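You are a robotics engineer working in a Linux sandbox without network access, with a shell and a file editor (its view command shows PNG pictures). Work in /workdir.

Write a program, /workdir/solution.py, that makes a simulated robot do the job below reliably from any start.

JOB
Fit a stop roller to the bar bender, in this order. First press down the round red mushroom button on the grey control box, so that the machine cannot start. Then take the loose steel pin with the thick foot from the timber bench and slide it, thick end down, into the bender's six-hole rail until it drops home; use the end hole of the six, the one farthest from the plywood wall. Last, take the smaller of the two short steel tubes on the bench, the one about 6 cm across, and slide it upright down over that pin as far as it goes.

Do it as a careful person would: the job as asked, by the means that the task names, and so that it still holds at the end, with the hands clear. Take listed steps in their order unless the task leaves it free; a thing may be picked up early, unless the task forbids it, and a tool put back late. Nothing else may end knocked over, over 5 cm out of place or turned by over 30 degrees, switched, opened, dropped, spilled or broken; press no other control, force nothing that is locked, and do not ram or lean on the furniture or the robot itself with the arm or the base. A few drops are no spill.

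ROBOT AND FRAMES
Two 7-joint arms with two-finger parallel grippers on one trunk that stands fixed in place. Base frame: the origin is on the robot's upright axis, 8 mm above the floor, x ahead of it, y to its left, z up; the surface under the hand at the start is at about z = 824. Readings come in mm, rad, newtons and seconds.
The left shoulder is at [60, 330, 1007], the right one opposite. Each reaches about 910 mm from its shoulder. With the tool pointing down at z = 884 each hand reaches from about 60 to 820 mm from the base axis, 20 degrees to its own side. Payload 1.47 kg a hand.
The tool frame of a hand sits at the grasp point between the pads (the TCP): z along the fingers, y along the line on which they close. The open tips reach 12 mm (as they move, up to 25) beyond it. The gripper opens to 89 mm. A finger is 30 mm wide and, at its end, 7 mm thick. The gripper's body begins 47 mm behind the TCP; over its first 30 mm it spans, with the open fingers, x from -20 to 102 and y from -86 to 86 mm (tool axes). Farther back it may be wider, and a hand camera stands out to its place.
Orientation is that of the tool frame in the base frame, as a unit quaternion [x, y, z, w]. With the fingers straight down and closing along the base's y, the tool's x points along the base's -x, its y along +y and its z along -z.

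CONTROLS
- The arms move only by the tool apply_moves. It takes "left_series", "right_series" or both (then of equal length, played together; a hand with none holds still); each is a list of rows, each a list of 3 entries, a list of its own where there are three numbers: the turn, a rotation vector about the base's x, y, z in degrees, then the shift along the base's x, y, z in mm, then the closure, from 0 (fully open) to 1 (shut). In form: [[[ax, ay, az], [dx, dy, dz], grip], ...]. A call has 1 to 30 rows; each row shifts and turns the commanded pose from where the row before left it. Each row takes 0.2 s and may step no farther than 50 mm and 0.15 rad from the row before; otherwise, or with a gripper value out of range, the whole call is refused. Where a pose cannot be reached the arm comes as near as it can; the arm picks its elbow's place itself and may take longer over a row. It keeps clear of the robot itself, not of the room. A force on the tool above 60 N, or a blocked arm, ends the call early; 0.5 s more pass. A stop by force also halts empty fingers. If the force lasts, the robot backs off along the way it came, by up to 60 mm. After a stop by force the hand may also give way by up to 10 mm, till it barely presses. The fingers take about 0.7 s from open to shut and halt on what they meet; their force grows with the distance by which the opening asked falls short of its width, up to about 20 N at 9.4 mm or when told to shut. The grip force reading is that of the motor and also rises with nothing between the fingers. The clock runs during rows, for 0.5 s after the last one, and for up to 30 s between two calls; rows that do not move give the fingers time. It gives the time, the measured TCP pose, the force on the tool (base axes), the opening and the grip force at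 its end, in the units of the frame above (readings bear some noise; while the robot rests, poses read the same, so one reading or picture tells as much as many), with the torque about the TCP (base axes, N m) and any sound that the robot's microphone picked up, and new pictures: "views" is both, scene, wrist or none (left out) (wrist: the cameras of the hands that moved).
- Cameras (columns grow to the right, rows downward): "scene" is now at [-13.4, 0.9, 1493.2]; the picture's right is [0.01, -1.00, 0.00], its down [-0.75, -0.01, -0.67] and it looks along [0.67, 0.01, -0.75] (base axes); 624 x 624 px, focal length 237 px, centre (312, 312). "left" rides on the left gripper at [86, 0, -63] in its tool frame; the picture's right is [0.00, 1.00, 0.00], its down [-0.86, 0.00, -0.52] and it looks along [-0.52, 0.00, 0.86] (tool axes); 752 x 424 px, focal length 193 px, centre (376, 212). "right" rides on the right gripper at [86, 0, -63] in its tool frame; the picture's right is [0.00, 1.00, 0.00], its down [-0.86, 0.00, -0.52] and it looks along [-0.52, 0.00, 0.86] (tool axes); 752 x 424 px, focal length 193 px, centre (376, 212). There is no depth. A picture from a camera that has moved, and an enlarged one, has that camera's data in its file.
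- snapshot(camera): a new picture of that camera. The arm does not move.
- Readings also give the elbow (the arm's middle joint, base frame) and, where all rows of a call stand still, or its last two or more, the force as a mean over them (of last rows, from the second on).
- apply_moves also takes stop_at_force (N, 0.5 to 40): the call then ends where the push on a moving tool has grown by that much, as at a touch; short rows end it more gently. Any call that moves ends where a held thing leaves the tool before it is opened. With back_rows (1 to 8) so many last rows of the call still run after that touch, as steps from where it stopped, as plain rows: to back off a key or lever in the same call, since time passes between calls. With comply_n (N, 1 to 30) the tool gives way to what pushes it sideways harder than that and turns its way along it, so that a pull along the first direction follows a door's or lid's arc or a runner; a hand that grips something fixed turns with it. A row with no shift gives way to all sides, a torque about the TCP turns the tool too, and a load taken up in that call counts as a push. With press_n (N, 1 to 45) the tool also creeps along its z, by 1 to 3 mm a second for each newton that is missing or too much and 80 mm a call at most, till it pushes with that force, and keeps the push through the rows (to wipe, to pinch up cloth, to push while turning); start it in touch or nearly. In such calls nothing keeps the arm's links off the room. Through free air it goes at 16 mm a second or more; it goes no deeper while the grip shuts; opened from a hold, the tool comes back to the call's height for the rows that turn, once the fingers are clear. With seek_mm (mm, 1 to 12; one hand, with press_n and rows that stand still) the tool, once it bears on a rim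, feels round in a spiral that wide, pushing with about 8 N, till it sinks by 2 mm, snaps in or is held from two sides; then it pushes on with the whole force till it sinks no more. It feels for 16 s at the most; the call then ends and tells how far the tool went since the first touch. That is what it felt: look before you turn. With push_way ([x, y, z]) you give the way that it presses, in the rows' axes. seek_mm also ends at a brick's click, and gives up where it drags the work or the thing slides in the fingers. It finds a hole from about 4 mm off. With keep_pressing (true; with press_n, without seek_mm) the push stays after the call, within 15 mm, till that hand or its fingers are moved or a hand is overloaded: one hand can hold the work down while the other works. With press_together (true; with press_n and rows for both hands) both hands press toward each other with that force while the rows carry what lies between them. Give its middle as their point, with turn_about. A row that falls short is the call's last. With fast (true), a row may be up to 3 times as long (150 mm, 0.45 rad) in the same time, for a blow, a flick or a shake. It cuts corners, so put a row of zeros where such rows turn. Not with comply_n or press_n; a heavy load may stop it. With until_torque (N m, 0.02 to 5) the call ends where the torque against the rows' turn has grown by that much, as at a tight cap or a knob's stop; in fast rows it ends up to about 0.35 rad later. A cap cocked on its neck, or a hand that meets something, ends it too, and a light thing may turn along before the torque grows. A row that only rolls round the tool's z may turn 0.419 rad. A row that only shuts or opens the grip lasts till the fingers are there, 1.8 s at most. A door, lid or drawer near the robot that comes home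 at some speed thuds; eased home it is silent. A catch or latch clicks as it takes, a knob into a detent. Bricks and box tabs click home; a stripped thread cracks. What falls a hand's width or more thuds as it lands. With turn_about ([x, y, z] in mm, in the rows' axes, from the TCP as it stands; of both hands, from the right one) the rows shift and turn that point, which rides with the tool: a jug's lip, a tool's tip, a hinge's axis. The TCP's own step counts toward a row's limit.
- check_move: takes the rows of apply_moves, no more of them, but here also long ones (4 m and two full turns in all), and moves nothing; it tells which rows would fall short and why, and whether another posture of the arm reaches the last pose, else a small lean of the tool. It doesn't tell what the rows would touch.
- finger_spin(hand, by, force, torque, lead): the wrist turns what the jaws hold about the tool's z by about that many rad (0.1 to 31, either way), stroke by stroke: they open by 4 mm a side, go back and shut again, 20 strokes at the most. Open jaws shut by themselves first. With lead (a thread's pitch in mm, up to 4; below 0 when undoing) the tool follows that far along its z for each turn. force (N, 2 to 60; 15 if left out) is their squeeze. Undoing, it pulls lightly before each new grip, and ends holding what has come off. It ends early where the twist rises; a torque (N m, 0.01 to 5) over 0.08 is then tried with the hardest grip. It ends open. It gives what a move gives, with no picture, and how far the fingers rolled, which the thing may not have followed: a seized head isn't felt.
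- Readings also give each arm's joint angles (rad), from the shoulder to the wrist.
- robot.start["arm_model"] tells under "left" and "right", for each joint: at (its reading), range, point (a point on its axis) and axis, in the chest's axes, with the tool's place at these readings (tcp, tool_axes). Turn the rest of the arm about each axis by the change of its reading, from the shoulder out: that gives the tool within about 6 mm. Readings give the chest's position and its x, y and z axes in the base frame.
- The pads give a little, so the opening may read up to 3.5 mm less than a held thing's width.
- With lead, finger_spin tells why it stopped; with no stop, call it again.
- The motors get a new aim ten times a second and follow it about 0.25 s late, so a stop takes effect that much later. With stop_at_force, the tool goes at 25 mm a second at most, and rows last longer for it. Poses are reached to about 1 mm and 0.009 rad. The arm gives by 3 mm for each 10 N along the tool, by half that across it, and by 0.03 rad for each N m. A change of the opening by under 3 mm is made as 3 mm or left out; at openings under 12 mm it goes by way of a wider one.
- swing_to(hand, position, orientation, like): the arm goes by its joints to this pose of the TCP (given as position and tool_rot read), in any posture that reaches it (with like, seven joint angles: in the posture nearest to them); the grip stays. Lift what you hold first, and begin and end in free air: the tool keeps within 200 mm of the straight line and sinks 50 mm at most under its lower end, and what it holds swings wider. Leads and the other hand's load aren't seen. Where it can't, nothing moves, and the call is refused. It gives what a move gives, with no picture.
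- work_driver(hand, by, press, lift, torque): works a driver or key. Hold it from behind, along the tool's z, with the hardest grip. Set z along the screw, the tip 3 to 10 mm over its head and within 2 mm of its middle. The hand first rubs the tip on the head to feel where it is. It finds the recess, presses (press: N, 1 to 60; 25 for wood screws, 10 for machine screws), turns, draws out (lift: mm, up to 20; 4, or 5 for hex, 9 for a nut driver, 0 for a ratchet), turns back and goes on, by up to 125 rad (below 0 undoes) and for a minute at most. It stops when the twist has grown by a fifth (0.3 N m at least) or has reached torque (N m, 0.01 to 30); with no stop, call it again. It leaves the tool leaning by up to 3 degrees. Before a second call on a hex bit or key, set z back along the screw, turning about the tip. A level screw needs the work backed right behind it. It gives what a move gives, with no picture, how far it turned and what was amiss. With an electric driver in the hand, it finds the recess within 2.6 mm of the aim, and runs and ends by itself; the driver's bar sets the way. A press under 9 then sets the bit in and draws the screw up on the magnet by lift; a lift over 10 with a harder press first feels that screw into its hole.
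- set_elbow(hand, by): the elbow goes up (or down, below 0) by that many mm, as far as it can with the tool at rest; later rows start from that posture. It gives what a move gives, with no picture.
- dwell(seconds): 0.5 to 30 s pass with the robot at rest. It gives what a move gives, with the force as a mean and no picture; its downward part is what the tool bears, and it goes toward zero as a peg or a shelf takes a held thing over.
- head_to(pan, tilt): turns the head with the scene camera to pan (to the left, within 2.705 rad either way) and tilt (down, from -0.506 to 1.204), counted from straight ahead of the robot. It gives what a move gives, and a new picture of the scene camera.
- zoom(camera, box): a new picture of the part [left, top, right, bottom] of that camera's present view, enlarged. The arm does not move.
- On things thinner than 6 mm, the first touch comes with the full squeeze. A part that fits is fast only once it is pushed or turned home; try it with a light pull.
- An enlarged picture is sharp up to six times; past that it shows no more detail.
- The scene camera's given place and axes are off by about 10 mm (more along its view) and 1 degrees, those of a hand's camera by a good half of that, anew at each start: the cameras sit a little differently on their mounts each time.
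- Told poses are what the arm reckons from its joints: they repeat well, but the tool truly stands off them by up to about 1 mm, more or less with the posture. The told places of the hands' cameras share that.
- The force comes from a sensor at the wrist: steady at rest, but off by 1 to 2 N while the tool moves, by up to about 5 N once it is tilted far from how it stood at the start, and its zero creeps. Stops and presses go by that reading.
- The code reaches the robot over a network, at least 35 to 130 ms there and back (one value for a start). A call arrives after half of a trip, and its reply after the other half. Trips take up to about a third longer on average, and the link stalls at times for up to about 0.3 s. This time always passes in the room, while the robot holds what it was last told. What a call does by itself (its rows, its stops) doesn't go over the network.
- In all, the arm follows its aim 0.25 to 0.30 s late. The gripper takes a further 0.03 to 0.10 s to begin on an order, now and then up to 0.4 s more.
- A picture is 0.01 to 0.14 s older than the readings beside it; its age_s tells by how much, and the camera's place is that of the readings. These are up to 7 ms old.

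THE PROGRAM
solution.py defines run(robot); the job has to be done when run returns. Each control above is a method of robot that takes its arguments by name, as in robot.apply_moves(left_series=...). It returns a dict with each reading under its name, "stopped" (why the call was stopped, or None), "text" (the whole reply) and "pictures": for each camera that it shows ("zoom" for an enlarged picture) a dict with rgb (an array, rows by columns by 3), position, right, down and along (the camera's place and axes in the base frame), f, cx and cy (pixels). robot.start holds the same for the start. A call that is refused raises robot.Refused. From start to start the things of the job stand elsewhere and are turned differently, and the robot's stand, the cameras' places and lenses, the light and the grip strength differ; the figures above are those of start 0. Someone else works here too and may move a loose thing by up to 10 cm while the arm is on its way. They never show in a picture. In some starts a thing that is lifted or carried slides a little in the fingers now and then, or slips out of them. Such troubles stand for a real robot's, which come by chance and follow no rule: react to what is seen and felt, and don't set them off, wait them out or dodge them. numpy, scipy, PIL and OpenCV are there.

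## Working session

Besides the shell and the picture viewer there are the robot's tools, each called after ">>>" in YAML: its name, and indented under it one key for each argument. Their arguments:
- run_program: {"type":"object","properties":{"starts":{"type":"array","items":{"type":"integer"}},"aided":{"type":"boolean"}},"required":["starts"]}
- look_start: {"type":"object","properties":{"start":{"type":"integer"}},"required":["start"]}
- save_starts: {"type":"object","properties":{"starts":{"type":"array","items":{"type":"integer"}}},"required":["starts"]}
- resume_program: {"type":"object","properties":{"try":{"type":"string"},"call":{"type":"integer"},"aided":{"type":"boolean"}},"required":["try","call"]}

Start 0 reads:
clock: 0.0
left_position: [381.1, 91.1, 1192.6]
left_tool_rot: [0.001, 1.0, 0.001, 0.0]
left_ft_force: [0.0, 0.0, 0.0]
left_ft_torque: [0.0, 0.0, 0.0]
left_grip_width: 88.8
left_grasp_force: 0.0
left_joint angles: [0.679, -0.178, -0.031, 1.576, -0.007, 1.744, -2.498]
left_elbow: [60.9, 331.0, 1304.9]
right_position: [316.7, -229.9, 1243.2]
right_tool_rot: [0.0, 1.0, 0.001, 0.0]
right_ft_force: [0.0, 0.0, 0.0]
right_ft_torque: [0.0, 0.0, 0.0]
right_grip_width: 88.8
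right_grasp_force: 0.1
right_joint angles: [1.227, -0.585, -0.445, 1.66, -0.264, 2.007, -2.407]
right_elbow: [39.9, -453.1, 1277.1]
chest position: [0.1, -0.0, 1006.9]
chest axes: [[1.0, -0.0004, 0.0], [0.0004, 1.0, 0.0], [0.0, 0.0, 1.0]]
head pan, tilt: [0.01, 0.843]
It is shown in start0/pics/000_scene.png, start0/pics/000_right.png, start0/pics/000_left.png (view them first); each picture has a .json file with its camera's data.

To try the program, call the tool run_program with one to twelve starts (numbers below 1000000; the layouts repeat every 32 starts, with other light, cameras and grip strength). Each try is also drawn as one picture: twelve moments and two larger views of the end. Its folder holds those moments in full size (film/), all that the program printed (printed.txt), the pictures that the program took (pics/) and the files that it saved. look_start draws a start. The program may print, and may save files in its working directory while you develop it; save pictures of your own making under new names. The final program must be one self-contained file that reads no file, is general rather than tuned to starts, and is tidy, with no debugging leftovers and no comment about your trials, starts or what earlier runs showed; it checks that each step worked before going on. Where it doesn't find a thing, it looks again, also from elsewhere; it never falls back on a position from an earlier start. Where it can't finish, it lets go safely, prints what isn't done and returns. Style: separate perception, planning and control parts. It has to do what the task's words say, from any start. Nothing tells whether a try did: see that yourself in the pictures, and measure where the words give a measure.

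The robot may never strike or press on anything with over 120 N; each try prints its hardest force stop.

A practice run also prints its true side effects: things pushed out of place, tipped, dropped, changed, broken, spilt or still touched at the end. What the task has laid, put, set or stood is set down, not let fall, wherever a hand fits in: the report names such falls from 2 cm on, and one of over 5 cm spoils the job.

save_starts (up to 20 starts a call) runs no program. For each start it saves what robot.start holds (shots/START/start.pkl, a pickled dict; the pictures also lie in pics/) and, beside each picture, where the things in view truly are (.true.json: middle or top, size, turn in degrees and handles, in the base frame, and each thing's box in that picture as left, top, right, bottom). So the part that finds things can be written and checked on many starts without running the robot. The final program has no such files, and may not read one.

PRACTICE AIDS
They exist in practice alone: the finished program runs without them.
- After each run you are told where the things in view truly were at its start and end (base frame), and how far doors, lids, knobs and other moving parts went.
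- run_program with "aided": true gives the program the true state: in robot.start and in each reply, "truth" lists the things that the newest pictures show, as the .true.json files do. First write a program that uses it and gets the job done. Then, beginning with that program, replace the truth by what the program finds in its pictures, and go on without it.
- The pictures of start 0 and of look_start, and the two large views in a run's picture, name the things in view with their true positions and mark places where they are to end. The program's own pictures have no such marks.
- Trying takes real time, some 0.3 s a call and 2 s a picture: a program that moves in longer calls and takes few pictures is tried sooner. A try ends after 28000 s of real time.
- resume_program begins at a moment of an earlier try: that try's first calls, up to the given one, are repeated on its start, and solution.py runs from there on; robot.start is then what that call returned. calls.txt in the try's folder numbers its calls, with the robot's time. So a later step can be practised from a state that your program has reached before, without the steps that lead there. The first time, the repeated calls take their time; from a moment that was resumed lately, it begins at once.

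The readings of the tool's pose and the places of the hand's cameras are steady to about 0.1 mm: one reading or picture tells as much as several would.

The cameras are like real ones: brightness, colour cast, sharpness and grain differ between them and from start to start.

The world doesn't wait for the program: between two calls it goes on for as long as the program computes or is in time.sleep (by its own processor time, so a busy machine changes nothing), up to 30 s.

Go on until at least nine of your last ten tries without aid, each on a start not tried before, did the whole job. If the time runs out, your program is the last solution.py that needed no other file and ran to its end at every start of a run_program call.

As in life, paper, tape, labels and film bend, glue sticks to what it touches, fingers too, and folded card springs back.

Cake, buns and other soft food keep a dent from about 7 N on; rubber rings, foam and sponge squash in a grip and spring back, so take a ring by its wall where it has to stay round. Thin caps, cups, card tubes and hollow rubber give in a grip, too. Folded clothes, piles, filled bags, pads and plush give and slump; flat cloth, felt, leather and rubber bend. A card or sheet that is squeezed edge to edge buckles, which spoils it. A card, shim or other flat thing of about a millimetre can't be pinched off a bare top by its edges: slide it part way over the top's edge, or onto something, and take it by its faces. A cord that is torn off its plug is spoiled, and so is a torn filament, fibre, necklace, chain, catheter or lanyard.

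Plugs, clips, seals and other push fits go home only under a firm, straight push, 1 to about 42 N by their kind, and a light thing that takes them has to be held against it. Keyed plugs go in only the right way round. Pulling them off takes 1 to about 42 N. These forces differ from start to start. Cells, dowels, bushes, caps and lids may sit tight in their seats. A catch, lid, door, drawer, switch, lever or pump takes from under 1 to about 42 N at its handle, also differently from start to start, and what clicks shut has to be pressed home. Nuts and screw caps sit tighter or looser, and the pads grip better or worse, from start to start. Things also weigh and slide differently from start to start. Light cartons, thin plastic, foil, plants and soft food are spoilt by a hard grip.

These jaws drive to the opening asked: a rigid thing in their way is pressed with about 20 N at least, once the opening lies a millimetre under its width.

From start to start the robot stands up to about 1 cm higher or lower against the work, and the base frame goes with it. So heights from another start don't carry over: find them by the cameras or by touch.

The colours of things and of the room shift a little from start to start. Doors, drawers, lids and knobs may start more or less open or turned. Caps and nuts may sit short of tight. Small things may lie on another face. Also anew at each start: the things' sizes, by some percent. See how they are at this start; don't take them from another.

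```bash
cd /workdir; ls -laR . | head -50; cat start0/pics/*.json; nproc; python3 --version
```

```text
.:
total 16
drwxr-xr-x  4 agent agent 4096 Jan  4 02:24 .
drwxr-xr-x 22 root  root  4096 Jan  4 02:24 ..
drwxr-xr-x  2 agent agent 4096 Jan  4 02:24 pics
drwxr-xr-x  3 agent agent 4096 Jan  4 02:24 start0

./pics:
total 8
drwxr-xr-x 2 agent agent 4096 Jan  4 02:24 .
drwxr-xr-x 4 agent agent 4096 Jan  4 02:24 ..

./start0:
total 12
drwxr-xr-x 3 agent agent 4096 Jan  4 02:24 .
drwxr-xr-x 4 agent agent 4096 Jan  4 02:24 ..
drwxr-xr-x 2 agent agent 4096 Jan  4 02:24 pics

./start0/pics:
total 1436
drwxr-xr-x 2 agent agent   4096 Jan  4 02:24 .
drwxr-xr-x 3 agent agent   4096 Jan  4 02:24 ..
-rw-r--r-- 1 agent agent    192 Jan  1  1970 000_left.json
-rw-r--r-- 1 agent agent 490805 Jan  1  1970 000_left.png
-rw-r--r-- 1 agent agent    195 Jan  1  1970 000_right.json
-rw-r--r-- 1 agent agent 391375 Jan  1  1970 000_right.png
-rw-r--r-- 1 agent agent    191 Jan  1  1970 000_scene.json
-rw-r--r-- 1 agent agent 563137 Jan  1  1970 000_scene.png
{"position": [294.9, 90.9, 1256.6], "right": [0.0014, 1.0, 0.0025], "down": [0.8553, -0.0025, 0.5182], "along": [0.5182, 0.0014, -0.8553], "f": 193.4, "cx": 376.0, "cy": 212.0, "age_s": 0.045}{"position": [229.5, -230.3, 1306.6], "right": [-0.0003, 1.0, 0.0023], "down": [0.8557, -0.0009, 0.5175], "along": [0.5175, 0.0021, -0.8557], "f": 193.4, "cx": 376.0, "cy": 212.0, "age_s": 0.031}{"position": [-13.4, 0.9, 1493.2], "right": [0.0099, -1.0, 0.0], "down": [-0.7464, -0.0074, -0.6655], "along": [0.6654, 0.0066, -0.7464], "f": 237.4, "cx": 312.0, "cy": 312.0, "age_s": 0.018}2
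Python 3.13.15
```

View /workdir/start0/pics/000_scene.png

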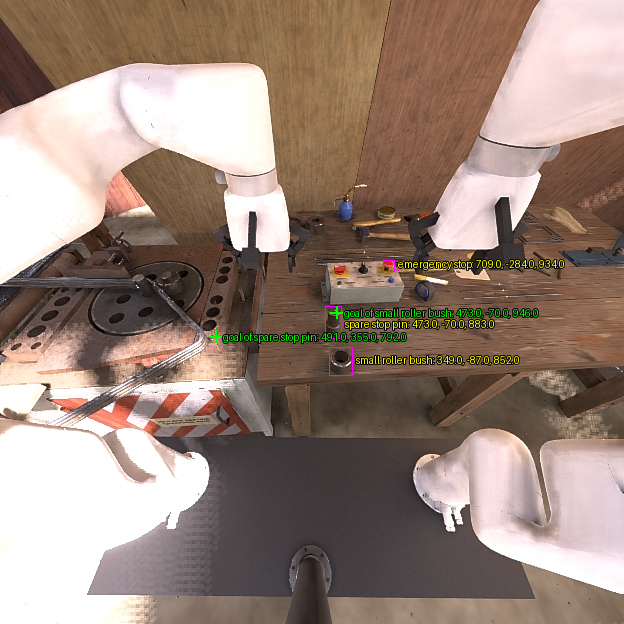

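View /workdir/start0/pics/000_right.png

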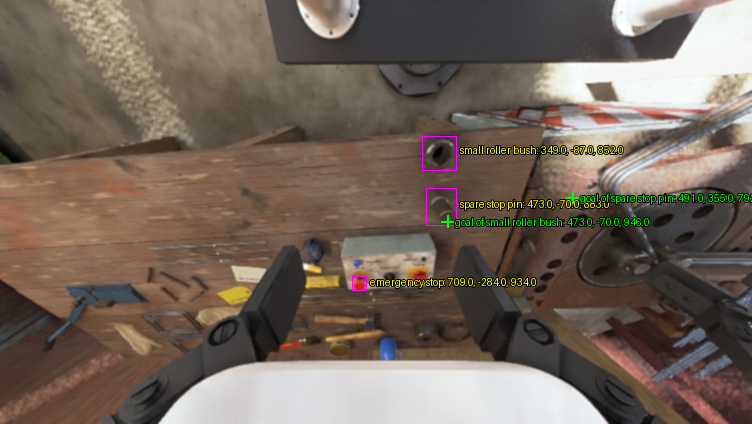

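View /workdir/start0/pics/000_left.png

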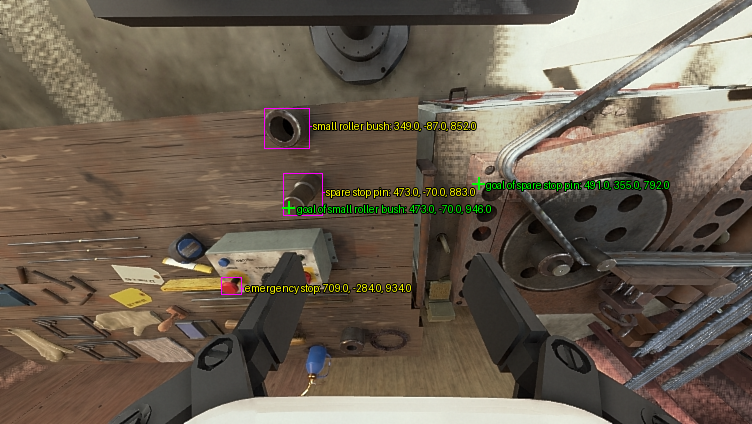

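>>> save_starts:
  starts: [0,1,2,3,4,5,6,7,8,9,10,11,12,13,14,15]

```text
shots/0: start.pkl, pics/000_scene.true.json, pics/000_right.true.json, pics/000_left.true.json
shots/1: start.pkl, pics/000_scene.true.json, pics/000_right.true.json, pics/000_left.true.json
shots/2: start.pkl, pics/000_scene.true.json, pics/000_right.true.json, pics/000_left.true.json
shots/3: start.pkl, pics/000_scene.true.json, pics/000_right.true.json, pics/000_left.true.json
shots/4: start.pkl, pics/000_scene.true.json, pics/000_right.true.json, pics/000_left.true.json
shots/5: start.pkl, pics/000_scene.true.json, pics/000_right.true.json, pics/000_left.true.json
shots/6: start.pkl, pics/000_scene.true.json, pics/000_right.true.json, pics/000_left.true.json
shots/7: start.pkl, pics/000_scene.true.json, pics/000_right.true.json, pics/000_left.true.json
shots/8: start.pkl, pics/000_scene.true.json, pics/000_right.true.json, pics/000_left.true.json
shots/9: start.pkl, pics/000_scene.true.json, pics/000_right.true.json, pics/000_left.true.json
shots/10: start.pkl, pics/000_scene.true.json, pics/000_right.true.json, pics/000_left.true.json
shots/11: start.pkl, pics/000_scene.true.json, pics/000_right.true.json, pics/000_left.true.json
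shots/12: start.pkl, pics/000_scene.true.json, pics/000_right.true.json, pics/000_left.true.json
shots/13: start.pkl, pics/000_scene.true.json, pics/000_right.true.json, pics/000_left.true.json
shots/14: start.pkl, pics/000_scene.true.json, pics/000_right.true.json, pics/000_left.true.json
shots/15: start.pkl, pics/000_scene.true.json, pics/000_right.true.json, pics/000_left.true.json
```

>>> look_start:
  start: 1

```text
clock: 0.0
left_position: [317.1, 49.1, 1261.1]
left_tool_rot: [0.0, 1.0, -0.001, 0.001]
left_ft_force: [0.0, 0.0, 0.0]
left_ft_torque: [0.0, 0.0, 0.0]
left_grip_width: 88.7
left_grasp_force: 0.1
left_joint angles: [0.586, -0.12, 0.209, 1.292, 0.026, 1.965, -2.337]
left_elbow: [67.1, 312.0, 1304.0]
right_position: [295.5, -256.3, 1275.8]
right_tool_rot: [-0.001, 1.0, 0.0, 0.0]
right_ft_force: [0.0, 0.0, 0.0]
right_ft_torque: [0.0, 0.0, 0.0]
right_grip_width: 88.7
right_grasp_force: 0.0
right_joint angles: [1.408, -0.648, -0.473, 1.534, -0.34, 2.171, -2.32]
right_elbow: [61.2, -472.1, 1269.0]
chest position: [-0.1, 0.0, 1007.0]
chest axes: [[1.0, 0.0003, 0.0], [-0.0003, 1.0, 0.0], [0.0, 0.0, 1.0]]
head pan, tilt: [-0.021, 0.846]
pictures: runs/002_start1/pics/000_scene.png, runs/002_start1/pics/000_right.png, runs/002_start1/pics/000_left.png
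```

```bash
cd /workdir; ls shots/0 shots/0/pics; for f in shots/0/pics/*.true.json; do echo $f; cat $f; echo; done; python3 -c "
import pickle
s=pickle.load(open('shots/0/start.pkl','rb'))
for k,v in s.items():
    if k=='pictures':
        for c,p in v.items(): print(c,{a:(b if a!='rgb' else b.shape) for a,b in p.items()})
    else: print(k,v)
"; pip list 2>/dev/null
```

```text
shots/0:
pics
start.pkl

shots/0/pics:
000_left.json
000_left.png
000_left.true.json
000_right.json
000_right.png
000_right.true.json
000_scene.json
000_scene.png
000_scene.true.json
shots/0/pics/000_left.true.json
{"time_s": 0.0, "things": [{"name": "emergency stop", "centre": [709.0, -284.0, 934.0], "handles": [[709.0, -284.0, 938.0]], "moves": "slides", "axis": [0.0, 0.0, -1.0], "now": 0.0, "shut_open": [0.0, 8.0], "box": [221, 277, 241, 294]}, {"name": "spare stop pin", "centre": [473.0, -70.0, 883.0], "size": [48.0, 48.0, 120.0], "yaw": -52.0, "tilt": 0, "foot_top_z": [823.0, 943.0], "box": [283, 173, 322, 215]}, {"name": "first pin rail hole", "top": [491.0, 355.0, 792.0], "size": [50.0, 50.0], "yaw": 4.0}, {"name": "small roller bush", "centre": [349.0, -87.0, 852.0], "size": [64.0, 64.0, 56.0], "yaw": -23.0, "tilt": 0, "foot_top_z": [824.0, 880.0], "box": [264, 108, 309, 148]}]}
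shots/0/pics/000_right.true.json
{"time_s": 0.0, "things": [{"name": "emergency stop", "centre": [709.0, -284.0, 934.0], "handles": [[709.0, -284.0, 938.0]], "moves": "slides", "axis": [0.0, 0.0, -1.0], "now": 0.0, "shut_open": [0.0, 8.0], "box": [352, 276, 366, 290]}, {"name": "spare stop pin", "centre": [473.0, -70.0, 883.0], "size": [48.0, 48.0, 120.0], "yaw": -52.0, "tilt": 0, "foot_top_z": [823.0, 943.0], "box": [426, 188, 456, 225]}, {"name": "first pin rail hole", "top": [491.0, 355.0, 792.0], "size": [50.0, 50.0], "yaw": 4.0}, {"name": "small roller bush", "centre": [349.0, -87.0, 852.0], "size": [64.0, 64.0, 56.0], "yaw": -23.0, "tilt": 0, "foot_top_z": [824.0, 880.0], "box": [422, 136, 456, 170]}]}
shots/0/pics/000_scene.true.json
{"time_s": 0.0, "things": [{"name": "emergency stop", "centre": [709.0, -284.0, 934.0], "handles": [[709.0, -284.0, 938.0]], "moves": "slides", "axis": [0.0, 0.0, -1.0], "now": 0.0, "shut_open": [0.0, 8.0], "box": [383, 260, 394, 271]}, {"name": "spare stop pin", "centre": [473.0, -70.0, 883.0], "size": [48.0, 48.0, 120.0], "yaw": -52.0, "tilt": 0, "foot_top_z": [823.0, 943.0], "box": [325, 306, 341, 338]}, {"name": "first pin rail hole", "top": [491.0, 355.0, 792.0], "size": [50.0, 50.0], "yaw": 4.0}, {"name": "small roller bush", "centre": [349.0, -87.0, 852.0], "size": [64.0, 64.0, 56.0], "yaw": -23.0, "tilt": 0, "foot_top_z": [824.0, 880.0], "box": [329, 347, 352, 375]}]}
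stopped None
text clock: 0.0
left_position: [381.1, 91.1, 1192.6]
left_tool_rot: [0.001, 1.0, 0.001, 0.0]
left_ft_force: [0.0, 0.0, 0.0]
left_ft_torque: [0.0, 0.0, 0.0]
left_grip_width: 88.8
left_grasp_force: 0.0
left_joint angles: [0.679, -0.178, -0.031, 1.576, -0.007, 1.744, -2.498]
left_elbow: [60.9, 331.0, 1304.9]
right_position: [316.7, -229.9, 1243.2]
right_tool_rot: [0.0, 1.0, 0.001, 0.0]
right_ft_force: [0.0, 0.0, 0.0]
right_ft_torque: [0.0, 0.0, 0.0]
right_grip_width: 88.8
right_grasp_force: 0.1
right_joint angles: [1.227, -0.585, -0.445, 1.66, -0.264, 2.007, -2.407]
right_elbow: [39.9, -453.1, 1277.1]
chest position: [0.1, -0.0, 1006.9]
chest axes: [[1.0, -0.0004, 0.0], [0.0004, 1.0, 0.0], [0.0, 0.0, 1.0]]
head pan, tilt: [0.01, 0.843]
clock 0.0
left_position [381.1, 91.1, 1192.6]
left_tool_rot [0.001, 1.0, 0.001, 0.0]
left_ft_force [0.0, 0.0, 0.0]
left_ft_torque [0.0, 0.0, 0.0]
left_grip_width 88.8
left_grasp_force 0.0
left_joint angles [0.679, -0.178, -0.031, 1.576, -0.007, 1.744, -2.498]
left_elbow [60.9, 331.0, 1304.9]
right_position [316.7, -229.9, 1243.2]
right_tool_rot [0.0, 1.0, 0.001, 0.0]
right_ft_force [0.0, 0.0, 0.0]
right_ft_torque [0.0, 0.0, 0.0]
right_grip_width 88.8
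right_grasp_force 0.1
right_joint angles [1.227, -0.585, -0.445, 1.66, -0.264, 2.007, -2.407]
right_elbow [39.9, -453.1, 1277.1]
chest position [0.1, -0.0, 1006.9]
chest axes [[1.0, -0.0004, 0.0], [0.0004, 1.0, 0.0], [0.0, 0.0, 1.0]]
head pan, tilt [0.01, 0.843]
scene {'position': array([-1.3400e+01,  9.0000e-01,  1.4932e+03]), 'right': array([ 0.0099, -1.    ,  0.    ]), 'down': array([-0.7464, -0.0074, -0.6655]), 'along': array([ 0.6654,  0.0066, -0.7464]), 'f': 237.4, 'cx': 312.0, 'cy': 312.0, 'age_s': 0.018, 'rgb': (624, 624, 3)}
right {'position': array([ 229.5, -230.3, 1306.6]), 'right': array([-3.0e-04,  1.0e+00,  2.3e-03]), 'down': array([ 0.8557, -0.0009,  0.5175]), 'along': array([ 0.5175,  0.0021, -0.8557]), 'f': 193.4, 'cx': 376.0, 'cy': 212.0, 'age_s': 0.031, 'rgb': (424, 752, 3)}
left {'position': array([ 294.9,   90.9, 1256.6]), 'right': array([0.0014, 1.    , 0.0025]), 'down': array([ 0.8553, -0.0025,  0.5182]), 'along': array([ 0.5182,  0.0014, -0.8553]), 'f': 193.4, 'cx': 376.0, 'cy': 212.0, 'age_s': 0.045, 'rgb': (424, 752, 3)}
arm_model {'left': {'at': [0.67823, -0.17767, -0.03176, 1.57673, -0.00716, 1.74289, -2.49774], 'range': [[-3.05433, 3.05433], [-2.02458, 2.05949], [-3.05433, 3.05433], [-0.05236, 3.15905], [-3.05433, 3.05433], [-1.65806, 3.10669], [-3.05433, 3.05433]], 'point': [[60.0, 330.0, 0.0], [60.0, 330.0, 0.0], [19.7, 362.5, 288.4], [60.9, 331.4, 297.7], [320.1, 136.6, 432.6], [320.1, 136.6, 432.6], [380.9, 91.0, 335.5]], 'axis': [[0.0, 0.0, -1.0], [0.6274, 0.7787, 0.0], [0.1377, -0.1109, -0.9843], [0.6027, 0.798, -0.0056], [-0.7868, 0.593, -0.1709], [0.6017, 0.7987, 0.0014], [-0.0006, -0.0013, 1.0]], 'slides': [False, False, False, False, False, False, False], 'tcp': [381.0, 91.2, 185.7], 'tool_axes': [[-1.0, 0.0018, -0.0006], [0.0018, 1.0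, 0.0013], [0.0006, 0.0013, -1.0]]}, 'right': {'at': [1.22609, -0.58486, -0.44436, 1.65946, -0.26372, 2.00678, -2.40681], 'range': [[-3.05433, 3.05433], [-2.02458, 2.05949], [-3.05433, 3.05433], [-0.05236, 3.15905], [-3.05433, 3.05433], [-1.65806, 3.10669], [-3.05433, 3.05433]], 'point': [[60.0, -330.0, 0.0], [60.0, -330.0, 0.0], [5.3, -482.3, 244.3], [39.9, -452.7, 270.5], [260.5, -281.0, 483.0], [260.5, -281.0, 483.0], [316.9, -229.9, 386.1]], 'axis': [[0.0, 0.0, 1.0], [-0.9412, 0.3379, 0.0], [-0.1865, -0.5196, 0.8338], [-0.7287, 0.6424, 0.2373], [0.6729, 0.6071, 0.4227], [-0.6703, 0.7421, 0.0011], [-0.0004, 0.0011, -1.0]], 'slides': [False, False, False, False, False, False, False], 'tcp': [316.8, -229.8, 236.3], 'tool_axes': [[-1.0, 0.0001, 0.0004], [0.0001, 1.0, 0.0011], [-0.0004, 0.0011, -1.0]]}}
```

View /workdir/runs/002_start1/pics/000_scene.png

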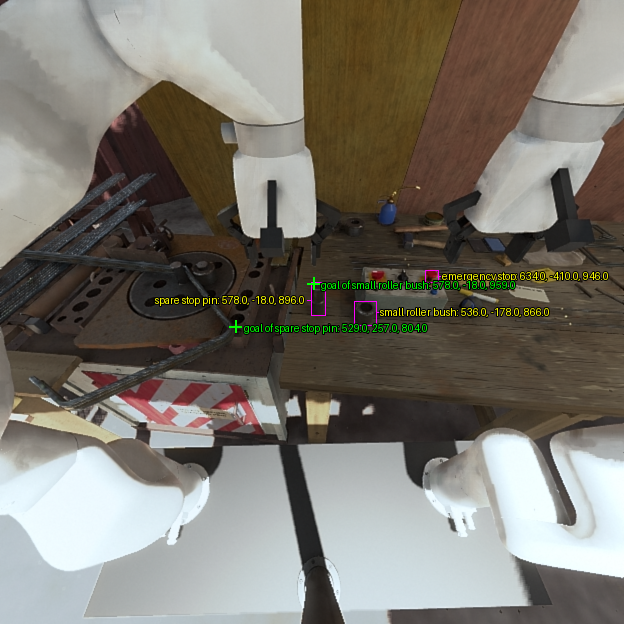

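View /workdir/runs/002_start1/pics/000_left.png

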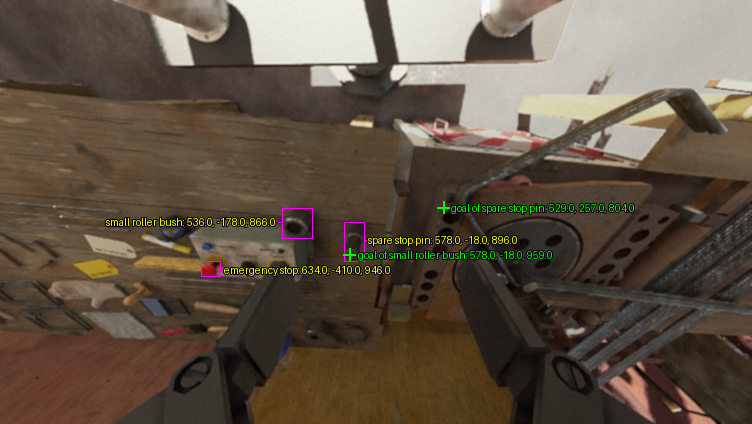

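```bash
cd /workdir; cat > tab.py <<'E'
import json,pickle,glob,sys
for s in sorted(int(x.split('/')[1]) for x in glob.glob('shots/*')):
    T={}
    for c in ['scene','left','right']:
        for t in json.load(open(f'shots/{s}/pics/000_{c}.true.json'))['things']: T[t['name']]=t
    st=pickle.load(open(f'shots/{s}/start.pkl','rb'))
    print(s,'L',st['left_position'],'R',st['right_position'],'f',[p['f'] for p in st['pictures'].values()])
    for n,t in T.items(): print('    ',n,t.get('centre',t.get('top')),t.get('size'),t.get('yaw'),t.get('tilt'),t.get('foot_top_z'),t.get('shut_open'),t.get('now'))
E
python3 tab.py; python3 -c "
import cv2,scipy,numpy;print(cv2.__version__,scipy.__version__,numpy.__version__)
try:
    import torch
except Exception as e: print(e)
try:
    import sklearn
except Exception as e: print(e)
try:
    import matplotlib
except Exception as e: print(e)
"
python3 -c "
from PIL import Image
for c,(w,h) in dict(scene=(624,624),left=(752,424)).items():
  for k in range(2):
    n=4 if c=='scene' else 2
    M=Image.new('RGB',(w*n,h*(8//n)))
    for i in range(8):
        M.paste(Image.open(f'shots/{i+8*k}/pics/000_{c}.png'),((i%n)*w,(i//n)*h))
    M.save(f'pics/m_{c}{k}.png')
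"
```

```text
0 L [381.1, 91.1, 1192.6] R [316.7, -229.9, 1243.2] f [237.4, 193.4, 193.4]
     emergency stop [709.0, -284.0, 934.0] None None None None [0.0, 8.0] 0.0
     spare stop pin [473.0, -70.0, 883.0] [48.0, 48.0, 120.0] -52.0 0 [823.0, 943.0] None None
     first pin rail hole [491.0, 355.0, 792.0] [50.0, 50.0] 4.0 None None None None
     small roller bush [349.0, -87.0, 852.0] [64.0, 64.0, 56.0] -23.0 0 [824.0, 880.0] None None
1 L [317.1, 49.1, 1261.1] R [295.5, -256.3, 1275.8] f [246.0, 193.4, 193.4]
     emergency stop [634.0, -410.0, 946.0] None None None None [0.0, 8.0] 0.0
     spare stop pin [578.0, -18.0, 896.0] [48.0, 48.0, 120.0] 144.0 0 [836.0, 956.0] None None
     first pin rail hole [529.0, 257.0, 804.0] [50.0, 50.0] -6.0 None None None None
     small roller bush [536.0, -178.0, 866.0] [63.0, 63.0, 60.0] -31.0 0 [836.0, 896.0] None None
2 L [373.2, 118.7, 1241.6] R [364.2, -144.3, 1221.6] f [239.0, 193.4, 193.4]
     emergency stop [712.0, -277.0, 937.0] None None None None [0.0, 8.0] 0.0
     spare stop pin [376.0, 98.0, 887.0] [48.0, 48.0, 120.0] 140.0 0 [827.0, 947.0] None None
     first pin rail hole [511.0, 368.0, 795.0] [50.0, 50.0] 2.0 None None None None
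     small roller bush [488.0, -189.0, 854.0] [62.0, 62.0, 54.0] 20.0 0 [827.0, 881.0] None None
     return key [647.0, -279.0, 919.0] None None None None [0.0, 5.0] -0.0
3 L [365.8, 140.1, 1185.1] R [353.6, -169.3, 1253.7] f [274.8, 193.4, 193.4]
     emergency stop [737.0, -328.0, 951.0] None None None None [0.0, 8.0] 0.0
     spare stop pin [388.0, 105.0, 900.0] [48.0, 48.0, 120.0] 3.0 0 [840.0, 960.0] None None
     first pin rail hole [534.0, 315.0, 808.0] [50.0, 50.0] 2.0 None None None None
     small roller bush [556.0, -136.0, 870.0] [63.0, 63.0, 59.0] -16.0 0 [840.0, 899.0] None None
     large open stirrup leg [394.0, 487.0, 900.0] None None None None [0.0, 50.0] 0.0
4 L [377.0, 105.9, 1184.8] R [336.4, -200.2, 1269.9] f [294.7, 193.4, 193.4]
     emergency stop [770.0, -291.0, 950.0] None None None None [0.0, 8.0] 0.0
     spare stop pin [658.0, -7.0, 900.0] [48.0, 48.0, 120.0] -55.0 0 [840.0, 960.0] None None
     first pin rail hole [529.0, 340.0, 808.0] [50.0, 50.0] 6.0 None None None None
     small roller bush [426.0, -148.0, 867.0] [69.0, 69.0, 53.0] -104.0 0 [840.0, 893.0] None None
5 L [378.4, 101.1, 1237.5] R [362.9, -147.5, 1239.5] f [274.1, 193.4, 193.4]
     emergency stop [727.0, -290.0, 936.0] None None None None [0.0, 8.0] 0.0
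     spare stop pin [679.0, 10.0, 886.0] [48.0, 48.0, 120.0] 121.0 0 [826.0, 946.0] None None
     first pin rail hole [512.0, 350.0, 794.0] [50.0, 50.0] 4.0 None None None None
     small roller bush [442.0, -113.0, 853.0] [66.0, 66.0, 55.0] -69.0 0 [826.0, 880.0] None None
6 L [305.0, 96.9, 1257.1] R [309.2, -644.0, 1225.5] f [308.3, 193.4, 193.4]
     emergency stop [674.0, -308.0, 946.0] None None None None [0.0, 8.0] 0.0
     spare stop pin [639.0, -28.0, 896.0] [48.0, 48.0, 120.0] -31.0 0 [836.0, 956.0] None None
     first pin rail hole [464.0, 334.0, 804.0] [50.0, 50.0] 3.0 None None None None
     small roller bush [456.0, -198.0, 863.0] [66.0, 66.0, 55.0] -137.0 0 [836.0, 891.0] None None
7 L [357.9, 159.0, 1224.2] R [356.8, -162.4, 1229.8] f [265.3, 193.4, 193.4]
     emergency stop [668.0, -288.0, 941.0] None None None None [0.0, 8.0] 0.0
     spare stop pin [356.0, 141.0, 891.0] [48.0, 48.0, 120.0] 89.0 0 [831.0, 951.0] None None
     first pin rail hole [455.0, 353.0, 799.0] [50.0, 50.0] 3.0 None None None None
     small roller bush [424.0, -210.0, 860.0] [64.0, 64.0, 58.0] -120.0 0 [831.0, 889.0] None None
     return key [604.0, -291.0, 923.0] None None None None [0.0, 5.0] -0.0
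     mains isolator [658.0, -108.0, 928.0] None None None None [0.0, 90.0] 0.0
     bend angle dial [663.0, -198.0, 928.0] None None None None [0.0, 100.0] 50.0
8 L [294.7, 126.5, 1289.2] R [285.8, -518.7, 1243.1] f [315.7, 193.4, 193.4]
     emergency stop [721.0, -200.0, 939.0] None None None None [0.0, 8.0] 0.0
     spare stop pin [505.0, 86.0, 889.0] [48.0, 48.0, 120.0] -33.0 0 [829.0, 949.0] None None
     first pin rail hole [476.0, 429.0, 797.0] [50.0, 50.0] 6.0 None None None None
     small roller bush [434.0, -12.0, 856.0] [61.0, 61.0, 55.0] -73.0 0 [829.0, 883.0] None None
9 L [306.0, 94.6, 1294.6] R [259.4, -545.7, 1291.2] f [282.8, 193.4, 193.4]
     emergency stop [734.0, -283.0, 939.0] None None None None [0.0, 8.0] 0.0
     spare stop pin [589.0, 5.0, 889.0] [48.0, 48.0, 120.0] 88.0 0 [829.0, 949.0] None None
     first pin rail hole [485.0, 344.0, 797.0] [50.0, 50.0] 7.0 None None None None
     small roller bush [437.0, -60.0, 857.0] [68.0, 68.0, 56.0] -5.0 0 [829.0, 885.0] None None
10 L [342.6, 189.8, 1249.4] R [354.4, -166.9, 1229.4] f [290.9, 193.4, 193.4]
     emergency stop [731.0, -262.0, 943.0] None None None None [0.0, 8.0] 0.0
     spare stop pin [367.0, 166.0, 893.0] [48.0, 48.0, 120.0] -136.0 0 [833.0, 953.0] None None
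     first pin rail hole [543.0, 387.0, 801.0] [50.0, 50.0] 1.0 None None None None
     small roller bush [462.0, -28.0, 862.0] [62.0, 62.0, 58.0] -126.0 0 [833.0, 891.0] None None
     return key [666.0, -263.0, 925.0] None None None None [0.0, 5.0] -0.0
11 L [360.5, 152.6, 1244.8] R [366.9, -587.2, 1217.2] f [304.5, 193.4, 193.4]
     emergency stop [749.0, -254.0, 936.0] None None None None [0.0, 8.0] 0.0
     spare stop pin [659.0, 147.0, 886.0] [48.0, 48.0, 120.0] -108.0 0 [826.0, 946.0] None None
     first pin rail hole [541.0, 388.0, 794.0] [50.0, 50.0] 3.0 None None None None
     small roller bush [621.0, 32.0, 855.0] [62.0, 62.0, 59.0] 35.0 0 [826.0, 885.0] None None
12 L [530.3, 40.1, 1186.0] R [222.0, -575.1, 1311.0] f [232.7, 193.4, 193.4]
     emergency stop [640.0, -365.0, 952.0] None None None None [0.0, 8.0] 0.0
     spare stop pin [372.0, -33.0, 902.0] [48.0, 48.0, 120.0] -54.0 0 [842.0, 962.0] None None
     first pin rail hole [541.0, 303.0, 810.0] [50.0, 50.0] -7.0 None None None None
     small roller bush [483.0, -235.0, 869.0] [66.0, 66.0, 55.0] -8.0 0 [842.0, 897.0] None None
     mains isolator [660.0, -186.0, 938.0] None None None None [0.0, 90.0] 0.0
     thin feed roller [722.0, 135.0, 839.0] None None None None [0.0, 360.0] 0.0
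     bend angle dial [650.0, -276.0, 938.0] None None None None [0.0, 100.0] 50.0
13 L [304.6, 98.6, 1261.5] R [290.5, -135.6, 1296.4] f [236.1, 193.4, 193.4]
     emergency stop [764.0, -254.0, 941.0] None None None None [0.0, 8.0] 0.0
     spare stop pin [551.0, -59.0, 891.0] [48.0, 48.0, 120.0] 69.0 0 [831.0, 951.0] None None
     first pin rail hole [522.0, 376.0, 799.0] [50.0, 50.0] 6.0 None None None None
     small roller bush [426.0, -100.0, 861.0] [67.0, 67.0, 60.0] 138.0 0 [831.0, 891.0] None None
14 L [300.5, 111.7, 1265.4] R [355.5, -163.5, 1216.1] f [278.6, 193.4, 193.4]
     emergency stop [691.0, -315.0, 935.0] None None None None [0.0, 8.0] 0.0
     spare stop pin [508.0, 145.0, 885.0] [48.0, 48.0, 120.0] -177.0 0 [825.0, 945.0] None None
     first pin rail hole [533.0, 341.0, 793.0] [50.0, 50.0] -1.0 None None None None
     small roller bush [423.0, -207.0, 854.0] [60.0, 60.0, 59.0] 29.0 0 [825.0, 884.0] None None
     return key [626.0, -313.0, 917.0] None None None None [0.0, 5.0] -0.0
15 L [304.6, 99.2, 1252.0] R [326.6, -215.9, 1273.0] f [295.7, 193.4, 193.4]
     emergency stop [683.0, -280.0, 949.0] None None None None [0.0, 8.0] 0.0
     spare stop pin [559.0, -64.0, 899.0] [48.0, 48.0, 120.0] -120.0 0 [839.0, 959.0] None None
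     first pin rail hole [516.0, 374.0, 807.0] [50.0, 50.0] -1.0 None None None None
     small roller bush [362.0, -67.0, 866.0] [63.0, 63.0, 55.0] -167.0 0 [839.0, 894.0] None None
4.12.0 1.16.1 2.3.5
No module named 'torch'
No module named 'sklearn'
No module named 'matplotlib'
```

View /workdir/pics/m_left0.png

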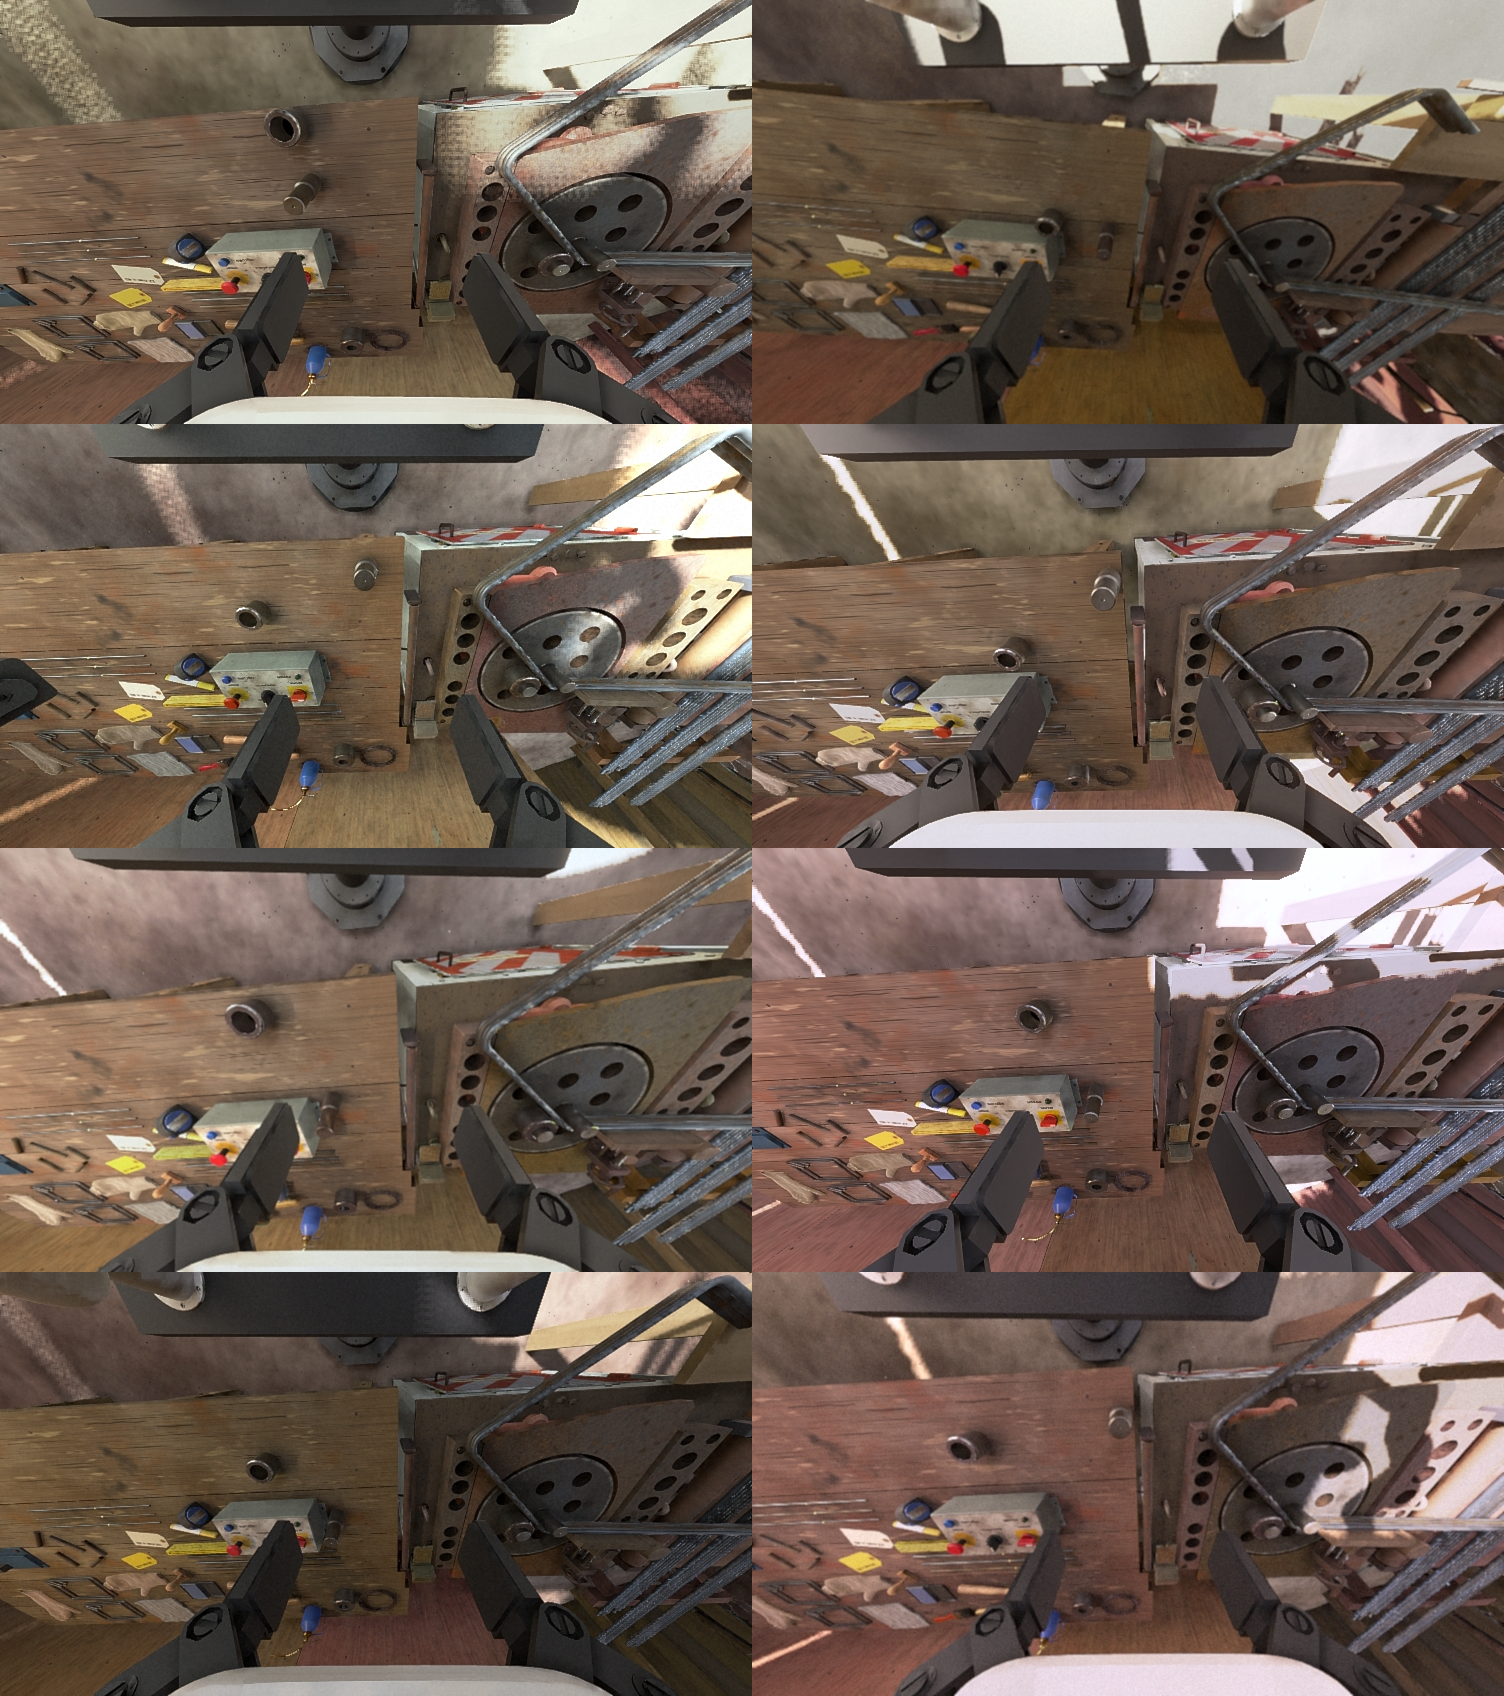

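View /workdir/pics/m_left1.png

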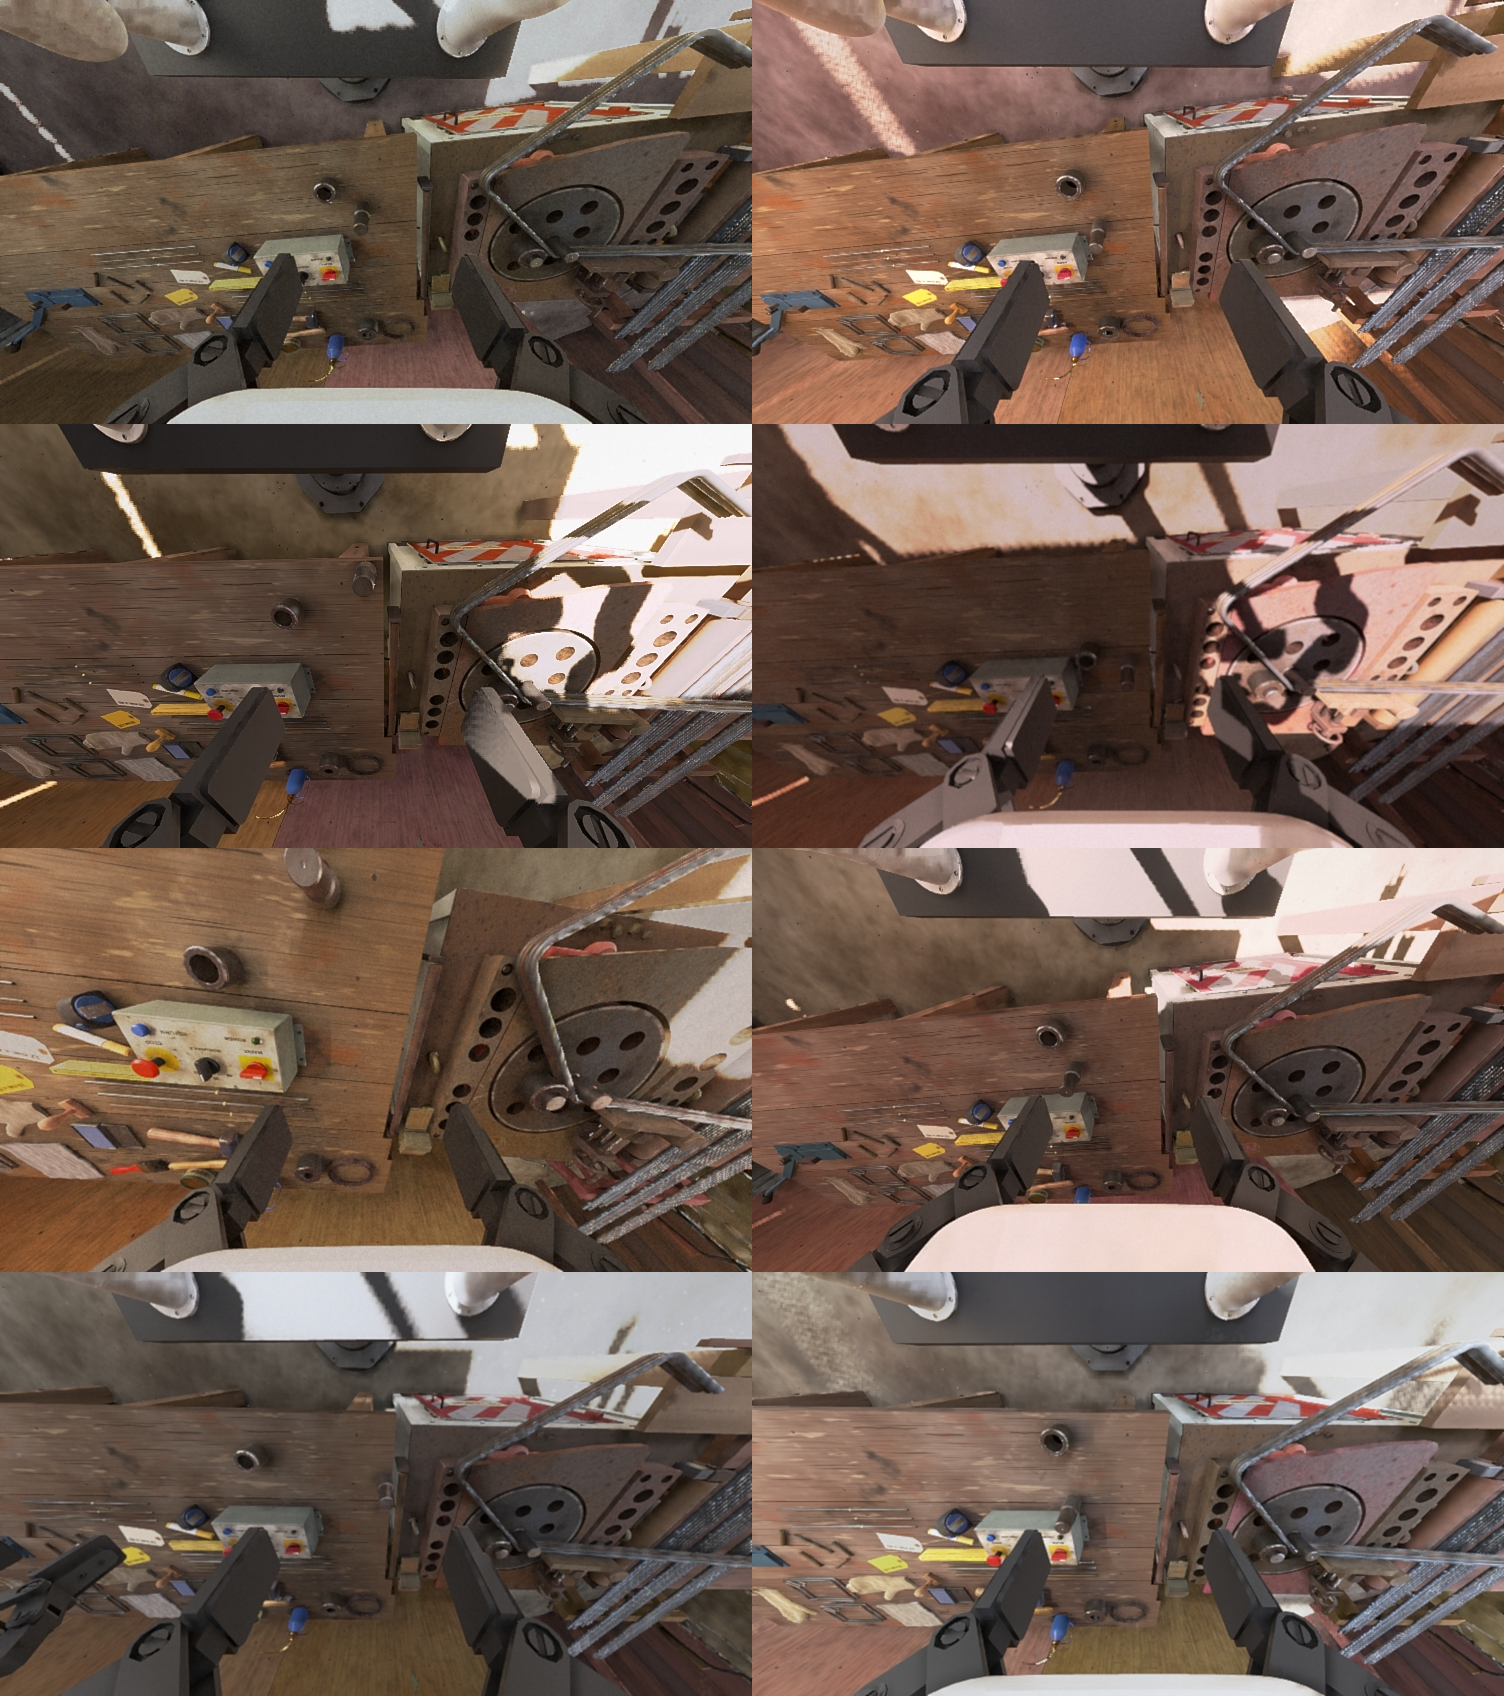

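```bash
cd /workdir; cat > solution.py <<'E'
import numpy as np, json
from scipy.spatial.transform import Rotation as Rot
def proj(p,X):
    d=np.array(X,float)-p['position']
    return p['cx']+p['f']*d@p['right']/(d@p['along']), p['cy']+p['f']*d@p['down']/(d@p['along'])
def run(robot):
    s=robot.start
    T={t['name']:t for t in s['truth']}
    pin=np.array(T['spare stop pin']['centre']); bush=np.array(T['small roller bush']['centre']); hole=np.array(T['first pin rail hole']['top']); es=np.array(T['emergency stop']['centre'])
    p=s['pictures']['scene']
    for X,h in ((pin,52),(bush,52),(hole+[60,0,60],75),(es+[0,80,0],52)):
        u,v=proj(p,X); r=robot.zoom(camera='scene',box=[int(u-h),int(v-h),int(u+h),int(v+h)])
    print(r['text'], {k:(v if k!='rgb' else v.shape) for k,v in r['pictures']['zoom'].items()})
    cur=np.array(s['left_position'])
    def go(X):
        nonlocal cur
        d=np.array(X,float)-cur; n=int(np.linalg.norm(d)//40)+1
        r=robot.apply_moves(left_series=[[[0,0,0],list(d/n),0]]*n,views='wrist'); cur=np.array(X,float)
        print(r['text']); return r
    def z(r,X,h=62):
        u,v=proj(r['pictures']['left'],X)
        u=np.clip(u,h,752-h);v=np.clip(v,h,424-h)
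        q=robot.zoom(camera='left',box=[int(u-h),int(v-h),int(u+h),int(v+h)])
        print({k:(v if k!='rgb' else v.shape) for k,v in q['pictures']['zoom'].items()})
    r=go([hole[0],hole[1],1100]); z(r,hole+[0,0,60],100)
    r=go([hole[0],hole[1]-20,1010]); z(r,hole+[0,0,60],100)
    r=go([hole[0]+80,hole[1]-160,1010]); z(r,hole+[0,0,60],100)
    r=go([pin[0],pin[1]+100,1030]); z(r,pin,100);z(r,bush,100)
    q=robot.zoom(camera='left',box=[0,0,752,424]);print({k:(v if k!='rgb' else v.shape) for k,v in q['pictures']['zoom'].items()})
    q=robot.zoom(camera='left',box=[100,0,476,212]);print({k:(v if k!='rgb' else v.shape) for k,v in q['pictures']['zoom'].items()})
E
```

```text
(no output)
```

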